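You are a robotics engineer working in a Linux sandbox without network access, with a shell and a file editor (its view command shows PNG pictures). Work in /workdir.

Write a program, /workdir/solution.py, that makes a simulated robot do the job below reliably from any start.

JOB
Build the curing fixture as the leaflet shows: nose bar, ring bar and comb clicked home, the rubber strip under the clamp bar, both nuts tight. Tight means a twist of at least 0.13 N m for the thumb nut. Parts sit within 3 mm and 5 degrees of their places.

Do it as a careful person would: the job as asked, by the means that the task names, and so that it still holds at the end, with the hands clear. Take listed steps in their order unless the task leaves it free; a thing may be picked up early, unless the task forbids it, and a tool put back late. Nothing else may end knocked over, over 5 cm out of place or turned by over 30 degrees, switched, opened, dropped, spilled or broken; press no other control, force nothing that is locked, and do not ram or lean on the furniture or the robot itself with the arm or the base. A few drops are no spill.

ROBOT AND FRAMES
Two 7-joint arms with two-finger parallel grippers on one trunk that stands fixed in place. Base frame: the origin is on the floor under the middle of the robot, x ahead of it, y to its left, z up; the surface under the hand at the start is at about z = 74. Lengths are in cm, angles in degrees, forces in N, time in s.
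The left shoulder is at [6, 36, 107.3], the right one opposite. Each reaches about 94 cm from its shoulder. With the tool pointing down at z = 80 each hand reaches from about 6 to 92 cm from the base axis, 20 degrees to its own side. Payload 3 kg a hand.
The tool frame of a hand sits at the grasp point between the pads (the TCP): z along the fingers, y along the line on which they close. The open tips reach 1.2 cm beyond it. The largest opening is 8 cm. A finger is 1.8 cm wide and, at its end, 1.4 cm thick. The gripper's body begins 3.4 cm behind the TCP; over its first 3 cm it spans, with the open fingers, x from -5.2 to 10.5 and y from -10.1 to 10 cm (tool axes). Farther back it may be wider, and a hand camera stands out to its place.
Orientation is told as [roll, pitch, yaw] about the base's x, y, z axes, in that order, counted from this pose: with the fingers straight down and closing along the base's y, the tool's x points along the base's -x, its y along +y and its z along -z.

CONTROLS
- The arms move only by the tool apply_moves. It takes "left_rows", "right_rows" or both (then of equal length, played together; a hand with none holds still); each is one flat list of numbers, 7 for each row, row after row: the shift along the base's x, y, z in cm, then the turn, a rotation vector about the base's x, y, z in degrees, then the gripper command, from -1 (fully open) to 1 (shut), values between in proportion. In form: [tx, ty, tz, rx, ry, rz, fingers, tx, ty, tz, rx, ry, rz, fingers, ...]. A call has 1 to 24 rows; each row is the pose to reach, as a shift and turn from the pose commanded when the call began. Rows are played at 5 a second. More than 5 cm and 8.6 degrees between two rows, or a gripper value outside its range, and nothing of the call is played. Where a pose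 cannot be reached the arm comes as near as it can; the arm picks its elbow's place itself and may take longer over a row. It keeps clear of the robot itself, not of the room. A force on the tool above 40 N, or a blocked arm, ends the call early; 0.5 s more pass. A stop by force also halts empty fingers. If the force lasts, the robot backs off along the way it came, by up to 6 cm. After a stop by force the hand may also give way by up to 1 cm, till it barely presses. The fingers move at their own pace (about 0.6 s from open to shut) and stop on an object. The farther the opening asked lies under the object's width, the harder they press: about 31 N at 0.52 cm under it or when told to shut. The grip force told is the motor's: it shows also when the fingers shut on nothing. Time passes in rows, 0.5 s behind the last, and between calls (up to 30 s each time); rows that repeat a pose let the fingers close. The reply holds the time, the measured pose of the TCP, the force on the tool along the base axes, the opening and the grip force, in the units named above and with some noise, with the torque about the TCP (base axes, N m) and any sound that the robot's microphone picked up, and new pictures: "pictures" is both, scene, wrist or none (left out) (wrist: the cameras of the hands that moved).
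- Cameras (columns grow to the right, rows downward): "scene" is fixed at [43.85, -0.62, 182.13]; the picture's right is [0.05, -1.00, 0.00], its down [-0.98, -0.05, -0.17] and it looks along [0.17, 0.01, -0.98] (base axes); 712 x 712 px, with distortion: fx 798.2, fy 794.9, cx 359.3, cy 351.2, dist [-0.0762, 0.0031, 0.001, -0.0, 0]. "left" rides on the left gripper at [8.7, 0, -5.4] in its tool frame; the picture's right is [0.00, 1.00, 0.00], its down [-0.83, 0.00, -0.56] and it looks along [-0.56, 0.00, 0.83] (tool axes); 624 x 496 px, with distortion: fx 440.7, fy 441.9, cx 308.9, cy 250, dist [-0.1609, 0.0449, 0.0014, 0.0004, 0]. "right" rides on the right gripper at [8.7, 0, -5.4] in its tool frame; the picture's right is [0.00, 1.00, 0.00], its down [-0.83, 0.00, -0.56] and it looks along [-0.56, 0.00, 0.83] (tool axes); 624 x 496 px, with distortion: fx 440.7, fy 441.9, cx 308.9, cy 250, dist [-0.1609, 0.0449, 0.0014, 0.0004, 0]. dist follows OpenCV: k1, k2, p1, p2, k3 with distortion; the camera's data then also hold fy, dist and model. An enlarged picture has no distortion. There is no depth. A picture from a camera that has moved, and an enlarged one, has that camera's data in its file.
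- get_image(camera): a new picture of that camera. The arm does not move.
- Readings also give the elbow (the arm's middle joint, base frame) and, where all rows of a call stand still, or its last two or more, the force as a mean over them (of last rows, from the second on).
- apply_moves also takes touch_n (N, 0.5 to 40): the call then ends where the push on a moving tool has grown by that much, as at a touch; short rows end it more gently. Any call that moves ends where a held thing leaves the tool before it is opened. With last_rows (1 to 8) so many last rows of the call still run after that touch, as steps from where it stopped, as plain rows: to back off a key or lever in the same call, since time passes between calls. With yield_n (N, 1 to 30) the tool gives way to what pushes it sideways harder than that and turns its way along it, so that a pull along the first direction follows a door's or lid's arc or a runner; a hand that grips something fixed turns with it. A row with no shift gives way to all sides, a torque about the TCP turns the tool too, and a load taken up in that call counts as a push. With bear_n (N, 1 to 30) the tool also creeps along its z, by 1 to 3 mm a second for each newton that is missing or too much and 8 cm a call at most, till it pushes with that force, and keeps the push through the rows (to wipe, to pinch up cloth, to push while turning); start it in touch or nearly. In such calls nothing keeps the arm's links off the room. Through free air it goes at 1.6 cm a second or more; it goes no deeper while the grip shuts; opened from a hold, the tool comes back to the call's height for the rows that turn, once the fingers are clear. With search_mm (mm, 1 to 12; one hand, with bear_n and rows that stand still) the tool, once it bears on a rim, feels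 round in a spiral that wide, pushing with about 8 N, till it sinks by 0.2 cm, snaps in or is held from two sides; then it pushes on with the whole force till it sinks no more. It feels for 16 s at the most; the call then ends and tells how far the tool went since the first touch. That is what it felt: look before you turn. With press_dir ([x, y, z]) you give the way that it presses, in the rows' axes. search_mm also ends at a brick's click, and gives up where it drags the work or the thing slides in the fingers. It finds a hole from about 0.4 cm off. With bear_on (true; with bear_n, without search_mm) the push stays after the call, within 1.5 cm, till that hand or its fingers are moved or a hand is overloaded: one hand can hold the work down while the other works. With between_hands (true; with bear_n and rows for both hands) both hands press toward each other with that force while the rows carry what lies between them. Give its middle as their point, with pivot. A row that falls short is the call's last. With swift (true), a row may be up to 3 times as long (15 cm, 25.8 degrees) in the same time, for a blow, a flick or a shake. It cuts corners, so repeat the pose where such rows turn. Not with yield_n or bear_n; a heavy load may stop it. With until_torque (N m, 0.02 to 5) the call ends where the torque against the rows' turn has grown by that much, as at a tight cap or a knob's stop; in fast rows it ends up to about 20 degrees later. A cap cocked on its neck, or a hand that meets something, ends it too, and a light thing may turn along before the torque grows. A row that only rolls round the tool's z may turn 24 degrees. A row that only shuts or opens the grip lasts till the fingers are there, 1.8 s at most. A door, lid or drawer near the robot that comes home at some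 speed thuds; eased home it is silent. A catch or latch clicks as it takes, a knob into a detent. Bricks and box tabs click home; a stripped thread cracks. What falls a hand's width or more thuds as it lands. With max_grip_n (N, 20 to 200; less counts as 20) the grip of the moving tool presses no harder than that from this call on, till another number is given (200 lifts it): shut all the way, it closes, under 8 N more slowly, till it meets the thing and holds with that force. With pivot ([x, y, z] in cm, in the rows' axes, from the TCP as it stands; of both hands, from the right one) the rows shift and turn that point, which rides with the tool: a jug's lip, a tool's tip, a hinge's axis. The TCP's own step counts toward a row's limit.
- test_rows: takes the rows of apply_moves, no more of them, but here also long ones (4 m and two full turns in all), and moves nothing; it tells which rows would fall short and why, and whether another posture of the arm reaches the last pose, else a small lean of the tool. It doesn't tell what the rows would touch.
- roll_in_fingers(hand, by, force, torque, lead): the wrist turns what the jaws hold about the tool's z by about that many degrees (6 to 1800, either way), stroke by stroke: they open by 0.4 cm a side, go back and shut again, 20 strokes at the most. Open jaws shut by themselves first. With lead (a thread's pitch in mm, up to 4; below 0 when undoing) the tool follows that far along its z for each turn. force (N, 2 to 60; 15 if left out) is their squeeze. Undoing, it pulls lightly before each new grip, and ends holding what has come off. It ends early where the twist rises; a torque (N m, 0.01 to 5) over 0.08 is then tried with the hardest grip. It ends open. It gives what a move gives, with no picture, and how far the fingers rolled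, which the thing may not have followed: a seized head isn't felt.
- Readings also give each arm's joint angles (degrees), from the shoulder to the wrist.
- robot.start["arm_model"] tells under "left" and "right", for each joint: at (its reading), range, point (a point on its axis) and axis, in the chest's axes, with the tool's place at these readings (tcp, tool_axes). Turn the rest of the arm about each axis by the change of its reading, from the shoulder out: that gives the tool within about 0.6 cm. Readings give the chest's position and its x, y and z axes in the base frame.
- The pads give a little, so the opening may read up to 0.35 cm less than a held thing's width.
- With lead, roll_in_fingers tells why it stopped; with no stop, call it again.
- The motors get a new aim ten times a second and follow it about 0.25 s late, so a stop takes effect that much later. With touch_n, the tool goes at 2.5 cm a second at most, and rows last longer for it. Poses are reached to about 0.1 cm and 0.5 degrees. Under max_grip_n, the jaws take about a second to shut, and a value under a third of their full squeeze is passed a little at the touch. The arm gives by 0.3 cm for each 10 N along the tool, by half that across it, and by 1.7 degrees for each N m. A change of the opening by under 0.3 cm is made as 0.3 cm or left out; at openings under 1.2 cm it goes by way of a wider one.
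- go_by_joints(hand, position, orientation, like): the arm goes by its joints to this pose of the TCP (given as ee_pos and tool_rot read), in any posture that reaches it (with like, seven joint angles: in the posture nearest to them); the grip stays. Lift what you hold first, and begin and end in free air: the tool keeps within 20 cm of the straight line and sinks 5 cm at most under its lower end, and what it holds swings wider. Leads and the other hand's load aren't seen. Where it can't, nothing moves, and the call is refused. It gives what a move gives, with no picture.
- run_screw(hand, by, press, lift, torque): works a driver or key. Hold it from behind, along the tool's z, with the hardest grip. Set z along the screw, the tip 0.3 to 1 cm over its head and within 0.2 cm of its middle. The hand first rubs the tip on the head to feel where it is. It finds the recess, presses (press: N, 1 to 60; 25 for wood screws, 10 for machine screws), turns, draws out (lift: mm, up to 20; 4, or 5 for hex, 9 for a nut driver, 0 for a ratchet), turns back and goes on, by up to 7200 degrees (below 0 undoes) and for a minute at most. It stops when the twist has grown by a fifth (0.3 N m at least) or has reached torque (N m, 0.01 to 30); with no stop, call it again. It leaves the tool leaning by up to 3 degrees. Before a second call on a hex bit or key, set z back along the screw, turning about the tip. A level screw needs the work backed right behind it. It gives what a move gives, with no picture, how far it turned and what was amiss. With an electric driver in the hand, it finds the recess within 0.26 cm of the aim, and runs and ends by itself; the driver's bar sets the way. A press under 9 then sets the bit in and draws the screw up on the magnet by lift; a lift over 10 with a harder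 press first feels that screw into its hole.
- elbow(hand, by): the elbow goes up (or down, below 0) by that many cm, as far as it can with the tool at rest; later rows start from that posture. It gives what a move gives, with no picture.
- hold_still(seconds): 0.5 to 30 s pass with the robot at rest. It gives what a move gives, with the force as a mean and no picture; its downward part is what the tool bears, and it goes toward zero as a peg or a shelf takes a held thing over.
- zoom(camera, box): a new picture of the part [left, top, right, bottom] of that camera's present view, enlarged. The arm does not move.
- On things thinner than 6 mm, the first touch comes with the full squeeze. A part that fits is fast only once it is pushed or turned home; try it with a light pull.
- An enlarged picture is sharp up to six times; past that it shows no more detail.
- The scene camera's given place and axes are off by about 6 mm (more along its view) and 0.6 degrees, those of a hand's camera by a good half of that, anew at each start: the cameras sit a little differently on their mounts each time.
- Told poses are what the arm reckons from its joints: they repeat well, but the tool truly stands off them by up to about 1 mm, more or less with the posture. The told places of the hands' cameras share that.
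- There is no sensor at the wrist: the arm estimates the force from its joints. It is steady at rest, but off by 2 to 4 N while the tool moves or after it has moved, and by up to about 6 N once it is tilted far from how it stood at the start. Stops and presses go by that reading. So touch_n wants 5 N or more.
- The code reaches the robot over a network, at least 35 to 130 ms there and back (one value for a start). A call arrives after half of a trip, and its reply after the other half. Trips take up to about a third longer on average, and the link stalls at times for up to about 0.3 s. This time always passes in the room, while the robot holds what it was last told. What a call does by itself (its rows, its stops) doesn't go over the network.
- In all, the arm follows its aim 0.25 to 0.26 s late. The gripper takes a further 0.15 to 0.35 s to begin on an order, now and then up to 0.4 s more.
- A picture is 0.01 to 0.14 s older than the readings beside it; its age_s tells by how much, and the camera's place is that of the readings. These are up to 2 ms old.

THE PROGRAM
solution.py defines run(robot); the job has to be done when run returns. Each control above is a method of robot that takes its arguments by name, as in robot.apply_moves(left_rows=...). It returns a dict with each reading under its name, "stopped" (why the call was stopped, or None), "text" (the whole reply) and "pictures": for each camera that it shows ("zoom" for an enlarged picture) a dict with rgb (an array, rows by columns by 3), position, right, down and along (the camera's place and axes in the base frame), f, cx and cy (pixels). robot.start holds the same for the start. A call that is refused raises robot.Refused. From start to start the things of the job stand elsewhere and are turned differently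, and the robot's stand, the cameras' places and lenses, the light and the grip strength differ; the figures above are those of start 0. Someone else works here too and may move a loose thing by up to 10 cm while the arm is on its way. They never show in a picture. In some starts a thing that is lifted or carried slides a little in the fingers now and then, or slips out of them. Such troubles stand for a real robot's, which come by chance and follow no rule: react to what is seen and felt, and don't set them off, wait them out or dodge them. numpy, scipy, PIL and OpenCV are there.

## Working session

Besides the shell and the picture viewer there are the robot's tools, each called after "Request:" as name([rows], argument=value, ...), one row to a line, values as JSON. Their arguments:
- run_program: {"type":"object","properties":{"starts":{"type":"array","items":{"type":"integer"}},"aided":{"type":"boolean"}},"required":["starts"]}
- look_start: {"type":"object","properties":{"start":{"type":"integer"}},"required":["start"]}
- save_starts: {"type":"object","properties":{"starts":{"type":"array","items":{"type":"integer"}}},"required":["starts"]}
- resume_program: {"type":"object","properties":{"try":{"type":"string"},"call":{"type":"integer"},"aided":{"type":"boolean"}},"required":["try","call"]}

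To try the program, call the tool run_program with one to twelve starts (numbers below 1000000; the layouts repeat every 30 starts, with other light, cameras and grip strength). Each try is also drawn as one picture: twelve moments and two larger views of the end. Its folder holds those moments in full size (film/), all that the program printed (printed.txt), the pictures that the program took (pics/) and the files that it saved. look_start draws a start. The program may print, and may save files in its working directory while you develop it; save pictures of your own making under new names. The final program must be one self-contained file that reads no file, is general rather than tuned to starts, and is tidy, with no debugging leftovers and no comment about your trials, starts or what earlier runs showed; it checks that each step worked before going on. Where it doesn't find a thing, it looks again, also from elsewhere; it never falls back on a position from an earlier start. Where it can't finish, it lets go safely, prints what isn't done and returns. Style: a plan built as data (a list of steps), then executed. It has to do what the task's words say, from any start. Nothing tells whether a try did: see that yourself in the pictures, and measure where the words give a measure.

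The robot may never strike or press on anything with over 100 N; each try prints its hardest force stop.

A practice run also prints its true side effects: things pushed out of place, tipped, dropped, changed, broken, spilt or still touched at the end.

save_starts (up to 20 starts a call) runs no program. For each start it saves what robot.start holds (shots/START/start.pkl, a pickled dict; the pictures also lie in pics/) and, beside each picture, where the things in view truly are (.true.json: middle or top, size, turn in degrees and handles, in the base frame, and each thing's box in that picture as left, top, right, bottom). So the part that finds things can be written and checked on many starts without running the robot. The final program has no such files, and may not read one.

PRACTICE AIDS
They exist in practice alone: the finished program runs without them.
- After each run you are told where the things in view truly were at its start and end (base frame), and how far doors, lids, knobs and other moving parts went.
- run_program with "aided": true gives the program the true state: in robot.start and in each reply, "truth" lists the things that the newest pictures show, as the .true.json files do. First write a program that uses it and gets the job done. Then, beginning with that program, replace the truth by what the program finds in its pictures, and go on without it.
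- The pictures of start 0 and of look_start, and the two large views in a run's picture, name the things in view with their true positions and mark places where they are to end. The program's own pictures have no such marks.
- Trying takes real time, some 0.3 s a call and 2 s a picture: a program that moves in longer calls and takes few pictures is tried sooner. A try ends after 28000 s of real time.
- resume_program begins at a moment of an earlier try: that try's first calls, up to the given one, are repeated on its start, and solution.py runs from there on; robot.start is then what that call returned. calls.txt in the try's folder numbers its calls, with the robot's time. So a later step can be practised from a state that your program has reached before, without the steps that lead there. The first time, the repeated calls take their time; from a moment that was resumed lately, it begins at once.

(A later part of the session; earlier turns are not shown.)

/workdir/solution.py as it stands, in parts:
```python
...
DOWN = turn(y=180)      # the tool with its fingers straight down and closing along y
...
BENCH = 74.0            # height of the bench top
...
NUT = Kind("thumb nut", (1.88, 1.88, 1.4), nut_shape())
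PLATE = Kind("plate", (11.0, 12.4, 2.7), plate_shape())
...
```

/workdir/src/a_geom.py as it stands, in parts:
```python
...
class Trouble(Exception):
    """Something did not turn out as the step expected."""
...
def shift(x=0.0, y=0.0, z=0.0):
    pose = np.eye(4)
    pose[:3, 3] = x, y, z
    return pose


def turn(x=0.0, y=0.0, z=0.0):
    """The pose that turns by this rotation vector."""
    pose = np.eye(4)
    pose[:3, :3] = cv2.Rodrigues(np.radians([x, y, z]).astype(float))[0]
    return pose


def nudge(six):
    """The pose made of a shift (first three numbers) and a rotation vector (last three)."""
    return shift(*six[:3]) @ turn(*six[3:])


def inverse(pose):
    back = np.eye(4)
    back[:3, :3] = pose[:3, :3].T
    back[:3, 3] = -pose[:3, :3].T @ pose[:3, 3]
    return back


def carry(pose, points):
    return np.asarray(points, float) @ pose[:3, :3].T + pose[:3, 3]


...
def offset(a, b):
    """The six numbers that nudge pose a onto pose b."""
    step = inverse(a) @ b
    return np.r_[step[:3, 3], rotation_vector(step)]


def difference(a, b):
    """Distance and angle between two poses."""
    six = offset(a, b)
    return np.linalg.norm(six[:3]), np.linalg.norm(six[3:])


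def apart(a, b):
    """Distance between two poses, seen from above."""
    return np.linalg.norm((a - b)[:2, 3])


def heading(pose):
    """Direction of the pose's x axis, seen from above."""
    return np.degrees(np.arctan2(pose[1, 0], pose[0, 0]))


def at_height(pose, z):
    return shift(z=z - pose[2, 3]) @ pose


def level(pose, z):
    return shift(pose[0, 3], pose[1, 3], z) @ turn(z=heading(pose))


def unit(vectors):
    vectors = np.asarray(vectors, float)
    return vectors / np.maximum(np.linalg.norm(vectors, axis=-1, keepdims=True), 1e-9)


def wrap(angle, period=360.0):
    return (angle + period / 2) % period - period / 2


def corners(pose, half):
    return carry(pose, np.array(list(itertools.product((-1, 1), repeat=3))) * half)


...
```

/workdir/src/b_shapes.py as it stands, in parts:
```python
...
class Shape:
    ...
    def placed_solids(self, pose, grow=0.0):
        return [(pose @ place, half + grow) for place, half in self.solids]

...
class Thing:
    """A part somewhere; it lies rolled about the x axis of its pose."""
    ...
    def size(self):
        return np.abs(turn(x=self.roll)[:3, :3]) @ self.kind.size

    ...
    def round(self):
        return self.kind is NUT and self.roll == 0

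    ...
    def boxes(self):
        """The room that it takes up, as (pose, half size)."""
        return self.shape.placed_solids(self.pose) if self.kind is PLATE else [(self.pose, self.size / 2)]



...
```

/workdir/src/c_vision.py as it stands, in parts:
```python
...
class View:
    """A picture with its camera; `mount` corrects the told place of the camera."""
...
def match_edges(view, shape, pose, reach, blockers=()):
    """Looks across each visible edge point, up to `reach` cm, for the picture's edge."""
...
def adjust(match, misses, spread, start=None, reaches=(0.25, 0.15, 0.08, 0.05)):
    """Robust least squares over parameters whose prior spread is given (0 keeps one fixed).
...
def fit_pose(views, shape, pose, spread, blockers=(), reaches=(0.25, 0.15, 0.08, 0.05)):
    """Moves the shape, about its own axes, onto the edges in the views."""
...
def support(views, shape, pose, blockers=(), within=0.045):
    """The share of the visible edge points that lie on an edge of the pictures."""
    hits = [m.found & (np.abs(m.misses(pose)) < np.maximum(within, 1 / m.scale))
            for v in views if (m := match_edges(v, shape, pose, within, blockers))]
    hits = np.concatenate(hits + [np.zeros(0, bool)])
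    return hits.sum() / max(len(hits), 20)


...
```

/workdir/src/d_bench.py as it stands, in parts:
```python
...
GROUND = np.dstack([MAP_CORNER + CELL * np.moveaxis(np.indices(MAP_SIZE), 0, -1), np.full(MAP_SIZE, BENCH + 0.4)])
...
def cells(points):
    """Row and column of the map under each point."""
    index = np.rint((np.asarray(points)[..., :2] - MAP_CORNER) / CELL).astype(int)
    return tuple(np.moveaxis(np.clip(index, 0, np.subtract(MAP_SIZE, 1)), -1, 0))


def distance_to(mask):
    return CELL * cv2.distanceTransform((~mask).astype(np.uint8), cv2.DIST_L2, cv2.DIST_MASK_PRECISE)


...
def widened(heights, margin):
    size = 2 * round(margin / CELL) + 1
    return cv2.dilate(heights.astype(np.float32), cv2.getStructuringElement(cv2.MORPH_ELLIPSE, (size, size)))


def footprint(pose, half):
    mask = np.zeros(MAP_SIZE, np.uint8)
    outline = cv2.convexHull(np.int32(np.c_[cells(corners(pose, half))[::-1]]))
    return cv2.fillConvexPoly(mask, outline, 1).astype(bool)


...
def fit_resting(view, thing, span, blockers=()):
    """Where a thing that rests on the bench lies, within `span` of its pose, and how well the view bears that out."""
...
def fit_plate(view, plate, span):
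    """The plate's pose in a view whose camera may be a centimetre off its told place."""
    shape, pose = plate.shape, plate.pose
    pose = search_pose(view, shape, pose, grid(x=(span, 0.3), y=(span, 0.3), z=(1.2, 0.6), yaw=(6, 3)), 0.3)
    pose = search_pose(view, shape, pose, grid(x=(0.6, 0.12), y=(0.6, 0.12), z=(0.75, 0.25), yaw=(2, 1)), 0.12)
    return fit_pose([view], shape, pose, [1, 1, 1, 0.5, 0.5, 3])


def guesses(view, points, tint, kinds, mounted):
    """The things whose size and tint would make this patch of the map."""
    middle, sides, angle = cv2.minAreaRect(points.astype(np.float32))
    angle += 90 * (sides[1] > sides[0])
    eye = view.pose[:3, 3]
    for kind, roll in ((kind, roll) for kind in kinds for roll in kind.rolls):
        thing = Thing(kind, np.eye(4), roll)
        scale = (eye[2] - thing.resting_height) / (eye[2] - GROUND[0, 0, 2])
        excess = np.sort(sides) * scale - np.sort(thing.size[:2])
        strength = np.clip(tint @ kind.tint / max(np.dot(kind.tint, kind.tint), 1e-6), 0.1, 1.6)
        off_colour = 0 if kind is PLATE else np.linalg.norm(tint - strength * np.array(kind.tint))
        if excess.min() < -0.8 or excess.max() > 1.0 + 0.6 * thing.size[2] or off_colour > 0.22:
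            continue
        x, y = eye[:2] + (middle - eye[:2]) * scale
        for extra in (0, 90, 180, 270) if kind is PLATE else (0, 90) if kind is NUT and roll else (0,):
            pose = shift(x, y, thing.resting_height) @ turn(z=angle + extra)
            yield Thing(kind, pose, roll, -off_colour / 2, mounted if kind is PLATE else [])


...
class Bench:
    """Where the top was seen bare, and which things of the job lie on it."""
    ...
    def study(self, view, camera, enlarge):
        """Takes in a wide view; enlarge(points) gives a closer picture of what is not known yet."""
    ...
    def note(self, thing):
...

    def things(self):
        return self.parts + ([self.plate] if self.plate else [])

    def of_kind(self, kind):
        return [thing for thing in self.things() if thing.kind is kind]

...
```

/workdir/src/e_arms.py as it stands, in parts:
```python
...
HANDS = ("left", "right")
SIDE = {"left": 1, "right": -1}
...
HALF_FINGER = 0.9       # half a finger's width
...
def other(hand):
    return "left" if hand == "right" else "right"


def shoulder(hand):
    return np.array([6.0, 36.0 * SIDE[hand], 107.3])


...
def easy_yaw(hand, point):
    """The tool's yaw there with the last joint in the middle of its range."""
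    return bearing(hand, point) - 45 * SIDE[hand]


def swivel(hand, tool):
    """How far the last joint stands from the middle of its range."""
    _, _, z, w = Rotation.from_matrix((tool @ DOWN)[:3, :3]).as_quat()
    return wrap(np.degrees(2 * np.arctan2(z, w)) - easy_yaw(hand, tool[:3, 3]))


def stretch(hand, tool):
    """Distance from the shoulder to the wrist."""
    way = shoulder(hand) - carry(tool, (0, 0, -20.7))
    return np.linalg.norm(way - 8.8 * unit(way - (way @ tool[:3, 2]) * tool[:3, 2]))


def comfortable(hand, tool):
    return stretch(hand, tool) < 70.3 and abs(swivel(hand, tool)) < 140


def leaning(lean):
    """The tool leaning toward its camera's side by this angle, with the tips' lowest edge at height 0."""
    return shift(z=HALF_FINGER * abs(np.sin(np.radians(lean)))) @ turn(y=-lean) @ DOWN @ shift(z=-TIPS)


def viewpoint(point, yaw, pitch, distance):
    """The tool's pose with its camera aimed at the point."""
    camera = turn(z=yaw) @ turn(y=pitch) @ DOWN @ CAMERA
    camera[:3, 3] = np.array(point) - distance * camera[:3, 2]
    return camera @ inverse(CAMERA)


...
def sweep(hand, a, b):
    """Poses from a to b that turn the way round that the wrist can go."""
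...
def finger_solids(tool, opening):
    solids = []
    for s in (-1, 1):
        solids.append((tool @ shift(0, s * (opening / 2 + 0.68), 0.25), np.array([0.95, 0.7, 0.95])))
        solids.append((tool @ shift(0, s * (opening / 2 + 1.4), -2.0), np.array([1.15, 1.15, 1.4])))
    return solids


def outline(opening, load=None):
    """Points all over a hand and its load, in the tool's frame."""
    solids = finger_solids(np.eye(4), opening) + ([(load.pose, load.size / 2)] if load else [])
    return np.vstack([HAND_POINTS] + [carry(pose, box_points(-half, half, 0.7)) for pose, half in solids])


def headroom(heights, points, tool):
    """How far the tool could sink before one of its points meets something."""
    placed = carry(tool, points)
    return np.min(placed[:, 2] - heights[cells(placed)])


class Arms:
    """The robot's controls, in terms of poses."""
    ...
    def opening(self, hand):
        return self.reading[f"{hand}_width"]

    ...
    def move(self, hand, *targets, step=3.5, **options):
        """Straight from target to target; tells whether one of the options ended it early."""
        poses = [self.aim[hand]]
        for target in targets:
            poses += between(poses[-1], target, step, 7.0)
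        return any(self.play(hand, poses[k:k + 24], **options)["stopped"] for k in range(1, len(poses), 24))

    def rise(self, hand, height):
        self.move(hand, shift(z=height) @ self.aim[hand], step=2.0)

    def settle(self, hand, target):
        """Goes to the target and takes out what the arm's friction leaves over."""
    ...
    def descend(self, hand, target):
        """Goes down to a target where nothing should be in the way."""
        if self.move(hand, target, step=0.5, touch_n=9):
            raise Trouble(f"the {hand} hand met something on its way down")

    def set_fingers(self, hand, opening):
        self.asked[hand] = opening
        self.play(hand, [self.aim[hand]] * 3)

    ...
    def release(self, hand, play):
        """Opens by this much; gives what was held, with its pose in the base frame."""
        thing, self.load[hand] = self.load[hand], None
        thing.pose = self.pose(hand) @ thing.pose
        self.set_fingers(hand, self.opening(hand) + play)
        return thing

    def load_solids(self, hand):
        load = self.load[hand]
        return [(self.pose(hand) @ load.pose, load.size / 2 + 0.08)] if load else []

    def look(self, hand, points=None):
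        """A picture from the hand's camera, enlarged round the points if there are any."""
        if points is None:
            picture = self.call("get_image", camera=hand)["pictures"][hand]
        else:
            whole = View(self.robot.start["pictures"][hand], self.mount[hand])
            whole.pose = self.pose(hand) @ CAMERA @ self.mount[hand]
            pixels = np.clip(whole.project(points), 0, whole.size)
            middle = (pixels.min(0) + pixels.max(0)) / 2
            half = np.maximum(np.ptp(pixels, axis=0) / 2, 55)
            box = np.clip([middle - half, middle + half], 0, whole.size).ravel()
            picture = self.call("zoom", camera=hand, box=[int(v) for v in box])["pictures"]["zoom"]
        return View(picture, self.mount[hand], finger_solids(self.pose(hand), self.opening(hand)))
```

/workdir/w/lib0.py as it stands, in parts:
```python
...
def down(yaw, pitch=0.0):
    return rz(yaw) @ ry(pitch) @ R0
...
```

```bash
cd /workdir && cat > src/f_place.py <<'E'
# ---------------------------------------------------------------- getting about and looking

PARKED = {hand: shift(40, 46 * SIDE[hand], 108) @ DOWN for hand in HANDS}
LOOKOUTS = ((50, 22), (78, 30), (78, 8), (50, 0), (50, -24), (78, -34), (78, -10))
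MORE_LOOKOUTS = ((64, -14), (66, -46), (42, -42), (40, -12), (40, 12), (44, 40), (66, 42), (64, 14))
CLEARANCE = 1.6         # of a travelling hand over what it passes
GOOD_FIT = 0.5          # share of a shape's edges that a picture has to show


class Workplace:
    """Moves the hands over the bench and keeps track of what lies on it."""

    def __init__(self, robot):
        self.arms = Arms(robot)
        self.bench = Bench()

    def route(self, hand, goal):
        """Poses from over the hand to over the goal that clear all things; round the leaflet if need be."""
        arms = self.arms
        heights = widened(self.bench.heights(), 1.8)
        points = outline(max(arms.asked[hand], arms.opening(hand)), arms.load[hand])
        ends = [arms.aim[hand], goal]
        drawn_back = [shift(x=min(0, 54 - pose[0, 3])) @ pose for pose in ends]
        routes = []
        for detour, stops in ((0, ends), (3, [ends[0], *drawn_back, ends[1]])):
            poses = [pose for a, b in zip(stops, stops[1:]) for pose in sweep(hand, a, b)]
            floor = max(pose[2, 3] - headroom(heights, points, pose) for pose in poses) + CLEARANCE
            cost = max(floor, min(pose[2, 3] for pose in ends)) + detour
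            routes.append((cost, [at_height(pose, max(pose[2, 3], floor)) for pose in poses]))
        return min(routes, key=lambda route: route[0])[1]

    def travel(self, hand, goal, alone=True):
        arms = self.arms
        if alone:
            self.park(other(hand))
        poses = self.route(hand, goal)
        for stage in (poses[:1], poses, [goal]):
            if len(stage) > 1 or difference(arms.aim[hand], stage[0])[0] > 0.05:
                arms.move(hand, *stage)
        distance, angle = difference(arms.pose(hand), goal)
        if distance > 1.0 or angle > 4:
            raise Trouble(f"the {hand} hand does not get where it was sent")

    def park(self, hand):
        if difference(self.arms.aim[hand], PARKED[hand])[0] > 1.5:
            self.travel(hand, PARKED[hand], alone=False)

    def look_over(self, x, y):
        """Studies the bench round this point from high up."""
        arms, hand = self.arms, "left" if y > 0 else "right"
        x = np.clip(x, 38, 80)
        self.travel(hand, viewpoint((x, y, BENCH), 0, np.interp(x, (50, 78), (20, 5)), 44))
        self.bench.study(arms.look(hand, past_load=True), hand, lambda points: arms.look(hand, points, past_load=True))

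    def survey(self):
        for place in LOOKOUTS:
            self.look_over(*place)
        for kind in KINDS:
            self.locate(kind, kind.count)

    def locate(self, kind, count=1):
        """Loose things of this kind; looks for them where they were last, then all over."""
        places = [thing.pose[:2, 3] for thing in self.bench.of_kind(kind)] + [*MORE_LOOKOUTS, *LOOKOUTS]
        while len(found := [thing for thing in self.bench.of_kind(kind) if thing.sure]) < count:
            if not places:
                raise Trouble(f"the {kind.name} is nowhere to be seen")
            self.look_over(*places.pop(0))
        return found

    def plate(self):
        return self.locate(PLATE)[0]

    def sight(self, view, thing, span, blockers=()):
        """Corrects the pose of a thing on the bench from a close view."""
        pose, thing.score = fit_resting(view, thing, span, blockers)
        thing.sure = thing.score > GOOD_FIT
        if not thing.sure:
            raise Trouble(f"the {thing.kind.name} is not where it was")
        thing.pose = pose

    def sight_plate(self, hand, view):
        """The plate's exact pose in a close view."""
        plate, blockers = self.bench.plate, self.arms.load_solids(hand)
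        self.sight(view, plate, 0.75, blockers)
        for shape, pose in plate.mounted:
            blockers += shape.placed_solids(plate.pose @ pose, 0.04)
        exact = fit_pose([view], PLATE.shape, plate.pose, [1, 1, 0.05, 0.1, 0.1, 3], blockers, (0.12, 0.08, 0.05))
        plate.pose = level(exact, plate.resting_height)
        return exact

    def calibrate(self, hand):
        """Finds how the hand's camera truly sits, from views of the plate from all round."""
        arms, plate = self.arms, self.plate()
        views, seen = [], []
        for swing, pitch, aside in ((85, 0, 0), (0, 20, 7), (0, 20, -7), (-85, 0, 0)):
            middle = plate.pose[:3, 3]
            self.travel(hand, viewpoint(middle, easy_yaw(hand, middle) + swing, pitch, 23) @ shift(y=aside))
            view = arms.look(hand, corners(plate.pose, plate.size / 2 + 1.5))
            pose = fit_plate(view, plate, 2.1)
            plate.sure = support([view], plate.shape, pose) > GOOD_FIT
            if not plate.sure:
                raise Trouble("the plate is not where it was")
            views.append(view)
            seen.append(inverse(view.told) @ pose)
        plate.pose, arms.mount[hand] = fit_mount(views, seen, plate)


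E
python3 - <<'E'
p='/workdir/src/d_bench.py'; s=open(p).read()
s=s.replace('''def guesses(view''','''def fit_mount(views, seen, plate):
    """The plate's pose and the camera's correction that make all views agree; `seen` is the plate in each."""
    shape = plate.shape

    def placed(x):
        return plate.pose @ shift(x[0], x[1]) @ turn(z=x[2])

    def disagreement(x):
        return np.concatenate([offset(placed(x), view.told @ nudge(x[3:]) @ pose) * [1, 1, 0.5, 0.1, 0.1, 0.3]
                               for view, pose in zip(views, seen)] + [0.03 * x[3:]])

    def match(x, reach):
        for view in views:
            view.pose = view.told @ nudge(x[3:])
        return [m for view in views if (m := match_edges(view, shape, placed(x), reach))]

    def misses(x, matches):
        return np.concatenate([m.misses(placed(x), m.view.told @ nudge(x[3:])) for m in matches])

    rough = least_squares(disagreement, np.zeros(9))
    if np.abs(rough.fun).max() > 0.4:
        raise Trouble("the views of the plate do not agree")
    x = adjust(match, misses, [5, 5, 5, 0.6, 0.6, 0.6, 0.4, 0.4, 0.4], rough.x, (0.15, 0.08, 0.05))
    return placed(x), nudge(x[3:])


def guesses(view''')
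open(p,'w').write(s)
p='/workdir/src/e_arms.py'; s=open(p).read()
s=s.replace('def look(self, hand, points=None):','def look(self, hand, points=None, past_load=False):')
s=s.replace('''        return View(picture, self.mount[hand], finger_solids(self.pose(hand), self.opening(hand)))''','''        hiding = finger_solids(self.pose(hand), self.opening(hand)) + (self.load_solids(hand) if past_load else [])
        return View(picture, self.mount[hand], hiding)''')
open(p,'w').write(s)
E
cat > src/g_handle.py <<'E'
# ---------------------------------------------------------------- handling loose things

WORK_SITE = np.array([47.0, 0.0])   # where both hands work at ease
LOOK_HEIGHT = 8.5                   # of the hand over its grip, for a close look
FINGER_ROOM = 1.4                   # by which the fingers open wider than a thing
IN_HAND = [0.3, 0.1, 0.3, 0.5, 2, 1]


def grip_pose(thing, yaw=0, along=0.0, lean=0):
    """The tool's pose in the frame of the thing that it takes."""
    height = (0.25 if thing.roll else thing.kind.grip_height) - thing.size[2] / 2
    return shift(along, POCKET_Y * (thing.kind is PLATE), height) @ turn(z=yaw) @ leaning(lean)


def strain(hand, tool):
    return abs(swivel(hand, tool)) / 60 + max(0.0, stretch(hand, tool) - 55) / 5


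def held_squarely(load):
    return load.sure and abs(load.pose[0, 3]) < 0.7 and load.pose[2, 2] < -0.999


class Handler(Workplace):
    """Picks things up, turns them over and puts them down."""

    def holder(self):
        return next((hand for hand in HANDS if self.arms.load[hand]), None)

    def best_pose(self, options, heights, points, headroom_needed=0.1):
        """Of the options, each (cost, hand, tool), the cheapest that is free and within reach."""
        for _, hand, tool in sorted(options, key=lambda option: option[0] + strain(*option[1:])):
            if comfortable(hand, tool) and all(headroom(heights, points, tool @ shift(z=-back)) > headroom_needed
                                               for back in (0, 3, LOOK_HEIGHT)):
                return hand, tool
        return None, None

    def choose_grip(self, thing):
        yaws = range(0, 360, 20) if thing.round else (0, 180)
        places = (0,) if thing.kind is NUT else (0, -1.5, 1.5, -2.8, 2.8)
        options = [(10 * bool(along or lean) + abs(along) + abs(lean) / 6, hand,
                    thing.pose @ grip_pose(thing, yaw, along, lean))
                   for hand, yaw, along, lean in itertools.product(HANDS, yaws, places, (0, 15, -15, -28, -40))]
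        return self.best_pose(options, self.bench.heights([thing]), outline(thing.width + FINGER_ROOM))

    def pick(self, thing):
        """Takes the thing off the bench and tells with which hand."""
        arms = self.arms
        for _ in range(3):
            hand, tool = self.choose_grip(thing)
            if hand:
                break
            self.rake(thing)
        else:
            raise Trouble(f"there is no room to grip the {thing.kind.name}")
        grip = inverse(thing.pose) @ tool
        arms.asked[hand] = 8.0
        self.travel(hand, tool @ shift(z=-LOOK_HEIGHT))
        self.sight(arms.look(hand), thing, 1.2)
        thing.sure = False
        tool = thing.pose @ grip
        arms.asked[hand] = thing.width + FINGER_ROOM
        arms.move(hand, tool @ shift(z=-3), step=1.5)
        arms.descend(hand, tool)
        arms.settle(hand, tool)
        self.take(hand, thing, grip)
        self.bench.remove(thing)
        arms.rise(hand, 2.5)
        return hand

    def take(self, hand, thing, grip):
        """Shuts the fingers, which centre the thing, and notes how it sits between them."""
        arms = self.arms
        arms.grip(hand, thing.width)
        tool, view = arms.pose(hand), arms.look(hand)
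        pose = at_height(tool @ inverse(grip), thing.pose[2, 3])
        pose = self.fit_across(view, thing, tool, pose)
        seen = fit_pose([view], thing.shape, pose, np.multiply(IN_HAND, [1] * 5 + [not thing.round]))
        arms.load[hand] = Thing(thing.kind, inverse(tool) @ pose, thing.roll, mounted=thing.mounted,
                                sure=support([view], thing.shape, seen) > GOOD_FIT, first_seen=inverse(tool) @ seen)

    @staticmethod
    def fit_across(view, thing, tool, pose):
        """The pose of a held thing, corrected across the fingers only."""
        return fit_pose([view], thing.shape, pose, [0.5, 0.1 + 0.4 * thing.round, 0, 0, 0, not thing.round])

    def sight_load(self, hand, view):
        """Corrects the pose of the load from a view; raises where it has slid in the fingers."""
        load, tool = self.arms.load[hand], self.arms.pose(hand)
        seen = fit_pose([view], load.shape, tool @ load.first_seen, np.multiply(IN_HAND, [1] * 5 + [not load.round]))
        slide = offset(tool @ load.first_seen, seen)
        load.sure = support([view], load.shape, seen) > GOOD_FIT and abs(slide[2]) < 0.2 and abs(slide[4]) < 2.5
        if not load.sure:
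            raise Trouble(f"the {load.kind.name} has slid in the fingers")
        load.pose = inverse(tool) @ self.fit_across(view, load, tool, tool @ load.pose)

    def free_spot(self, hand, keep_free):
        """A pose of the tool that sets its load down in the open, where either hand can take it again."""
        arms = self.arms
        now, load = arms.aim[hand], arms.load[hand]
        room, from_tall = (field[::8, ::8] for field in self.bench.room())
        spots = GROUND[::8, ::8, :2]
        from_plate = np.linalg.norm(spots - keep_free, axis=2)
        cost = (np.linalg.norm(spots - now[:2, 3], axis=2) / 10 + np.linalg.norm(spots - WORK_SITE, axis=2) / 5
                + 2 * np.maximum(0, 18 - from_plate) + np.maximum(0, 16 - from_tall) + 3 * np.maximum(0, 7 - room))
        cost[(room < load.size[0] / 2 + 0.8) | (from_plate < 15)] = np.inf
        lean = np.degrees(np.arcsin(-now[2, 0])) if now[2, 2] < -0.7 else 0
        points = outline(arms.opening(hand) + FINGER_ROOM, load)
        options = []
        for index in zip(*np.unravel_index(np.argsort(cost, axis=None)[:40], cost.shape)):
            for swing in range(-90, 91, 30) if np.isfinite(cost[index]) else ():
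                tool = shift(*spots[index]) @ turn(z=easy_yaw(hand, spots[index]) + swing) @ leaning(lean)
                options.append((cost[index], hand, shift(z=BENCH - carry(tool, points)[:, 2].min()) @ tool))
        hand, tool = self.best_pose(options, self.bench.heights(), points, -0.05)
        if not hand:
            raise Trouble(f"there is no free spot for the {load.kind.name}")
        return tool

    def put_down(self, hand, tool):
        """Lowers the load toward this pose of the tool till it touches the bench, and lets go."""
        arms = self.arms
        self.travel(hand, shift(z=2.5) @ tool)
        arms.move(hand, shift(z=-0.15) @ tool, step=0.3, touch_n=8)
        thing = arms.release(hand, FINGER_ROOM)
        thing.pose, thing.sure = level(thing.pose, thing.resting_height), thing.sure and thing.pose[2, 2] > 0.99
        self.bench.note(thing)
        arms.rise(hand, 4)

    def put_aside(self, hand, keep_free=None):
        keep_free = self.plate().pose[:2, 3] if keep_free is None else keep_free
        self.put_down(hand, self.free_spot(hand, keep_free))

    def rake(self, thing):
        """Draws a thing that cannot be gripped where it lies into the open, with the finger tips."""
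        arms = self.arms
        spread = 0.0 if thing.kind is NUT else 3.0
        heights, points = self.bench.heights(), outline(spread)
        room = np.minimum(*self.bench.room([thing]))
        options = []
        for hand, side, back, lean in itertools.product(HANDS, range(0, 360, 30 if thing.round else 90), (0, 180),
                                                        (0, 15, -15, -28, -40)):
            facing = at_height(thing.pose, BENCH + 0.2) @ turn(z=side)
            behind = np.abs(turn(z=side)[:3, 0]) @ thing.size / 2 + HALF_FINGER + 0.9
            if thing.kind is not NUT and side % 180 == 0:
                continue
            tool = facing @ shift(x=-behind) @ turn(z=back) @ leaning(lean)
            end = carry(facing, (6, 0, 0))
            gain = min(room[cells(end)], 12) + (np.linalg.norm(thing.pose[:2, 3] - WORK_SITE) - np.linalg.norm(end[:2] - WORK_SITE))
            options.append((abs(lean) / 10 - gain, hand, tool))
        hand, tool = self.best_pose(options, heights, points)
        if not hand:
            raise Trouble(f"the {thing.kind.name} lies out of reach")
        grip, way = inverse(thing.pose) @ tool, 6.9 * unit((thing.pose - tool)[:3, 3] * [1, 1, 0])
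        arms.asked[hand] = 8.0
        self.travel(hand, tool @ shift(z=-LOOK_HEIGHT))
        self.sight(arms.look(hand), thing, 1.2)
        thing.sure = False
        tool = thing.pose @ grip
        arms.asked[hand] = spread
        arms.move(hand, tool @ shift(z=-3), step=1.5)
        arms.descend(hand, tool)
        arms.move(hand, shift(*way) @ tool, step=0.5, touch_n=12)
        arms.move(hand, shift(*-way / 12) @ arms.aim[hand], shift(z=4) @ shift(*-way / 12) @ arms.aim[hand], step=1.0)
        raise Trouble("raked")

    def roll_over(self, hand):
        """Turns the load a quarter about its length: the other hand takes its end, rolls, and gives it back."""
        arms, helper, side = self.arms, other(hand), SIDE[hand]
        load = arms.load[hand]
        self.travel(hand, shift(47, self.plate().pose[1, 3] + 20 * side, 92.5) @ turn(z=-90 * side) @ DOWN)
        self.sight_load(hand, arms.look(hand))
        middle = carry(arms.pose(hand), load.pose[:3, 3])
        end = shift(*middle) @ shift(y=-side * (load.size[0] / 2 - 0.4)) @ turn(x=90 * side) @ DOWN
        arms.asked[helper] = load.size[2] + 1.9
        self.travel(helper, end @ shift(z=-8), alone=False)
        try:
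            arms.move(helper, end @ shift(z=-3))
            arms.descend(helper, end)
            arms.settle(helper, end)
            arms.grip(helper, load.size[2])
            part = arms.release(hand, 2.3)
            quarter = 90 if part.roll < 0 else -90
            rolled = end @ turn(z=quarter * np.sign(part.pose[:3, 0] @ end[:3, 2]))
            part.roll = int(wrap(part.roll + quarter))
            arms.load[helper] = Thing(part.kind, inverse(rolled) @ part.pose, part.roll, sure=False)
            arms.move(helper, rolled)
            view = arms.look(hand)
            hiding = finger_solids(arms.pose(helper), arms.opening(helper))
            part.pose = fit_pose([view], part.shape, part.pose, [0.2, 0.2, 0.2, 1, 1, 1], hiding)
            part.pose = level(part.pose, part.pose[2, 3])
            grip = grip_pose(part, 0 if part.pose[:3, 0] @ arms.aim[hand][:3, 0] < 0 else 180)
            arms.settle(hand, part.pose @ grip)
            self.take(hand, part, grip)
            arms.load[helper] = None
        finally:
            if not arms.load[helper]:
                arms.set_fingers(helper, 3.5)
            arms.move(helper, arms.aim[helper] @ shift(z=-10))
        self.park(helper)

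    def fetch(self, kind):
        """Ends with one hand holding a part of this kind upright by its middle, and tells which."""
        for _ in range(8):
            hand = self.holder() or self.pick(self.locate(kind)[0])
            load = self.arms.load[hand]
            if load.kind is not kind or not held_squarely(load):
                self.put_aside(hand)
            elif load.roll:
                self.roll_over(hand)
            else:
                return hand
        raise Trouble(f"the {kind.name} cannot be got into a good grip")

    def choose_site(self):
        """Where the plate should stand, and the parts that lie in its way there."""
        plate, parts = self.bench.plate, self.bench.parts
        room, from_tall = self.bench.room(self.bench.things())
        spots = GROUND[..., :2]
        farther = np.max([np.linalg.norm(spots - shoulder(hand)[:2], axis=2) for hand in HANDS], axis=0)
        cost = (np.linalg.norm(spots - WORK_SITE, axis=2) / 4 + 3 * np.maximum(0, farther - 62)
                + 3 * np.maximum(0, 19 - from_tall) + 10 * np.maximum(0, 9.5 - room))
        gaps = [distance_to(footprint(*part.boxes()[0])) for part in parts]
        for gap in gaps:
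            cost += 6 * (gap < 9.3) + np.maximum(0, 13 - gap) / 3
        best = np.unravel_index(cost.argmin(), cost.shape)
        site = shift(*spots[best], plate.resting_height) @ turn(z=180 * round(heading(plate.pose) / 180))
        return site, [part for part, gap in zip(parts, gaps) if gap[best] < 9.3]

    def place_plate(self):
        """Stands the plate square before the robot, where both hands get at it from all sides."""
        for _ in range(10):
            hand = self.holder()
            if hand and self.arms.load[hand].kind is not PLATE:
                self.put_aside(hand, self.site[:2, 3])
            elif hand:
                grip = inverse(self.arms.load[hand].pose)
                self.put_down(hand, min((self.site @ turn(z=yaw) @ grip for yaw in (0, 180)),
                                        key=lambda tool: abs(swivel(hand, tool) - swivel(hand, self.arms.aim[hand]))))
            else:
                plate = self.plate()
                self.site, in_the_way = self.choose_site()
                if apart(plate.pose, self.site) < 3 and abs(wrap(heading(plate.pose), 180)) < 20:
                    return
                self.pick(in_the_way[0] if in_the_way else plate)
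        raise Trouble("the plate cannot be brought to a free place")


E
python3 - <<'E'
p='/workdir/src/d_bench.py'; s=open(p).read()
s=s.replace('''    def things(self):''','''    def remove(self, thing):
        if thing is self.plate:
            self.plate = None
        else:
            self.parts.remove(thing)

    def things(self):''')
open(p,'w').write(s)
E
```

```text
(no output)
```

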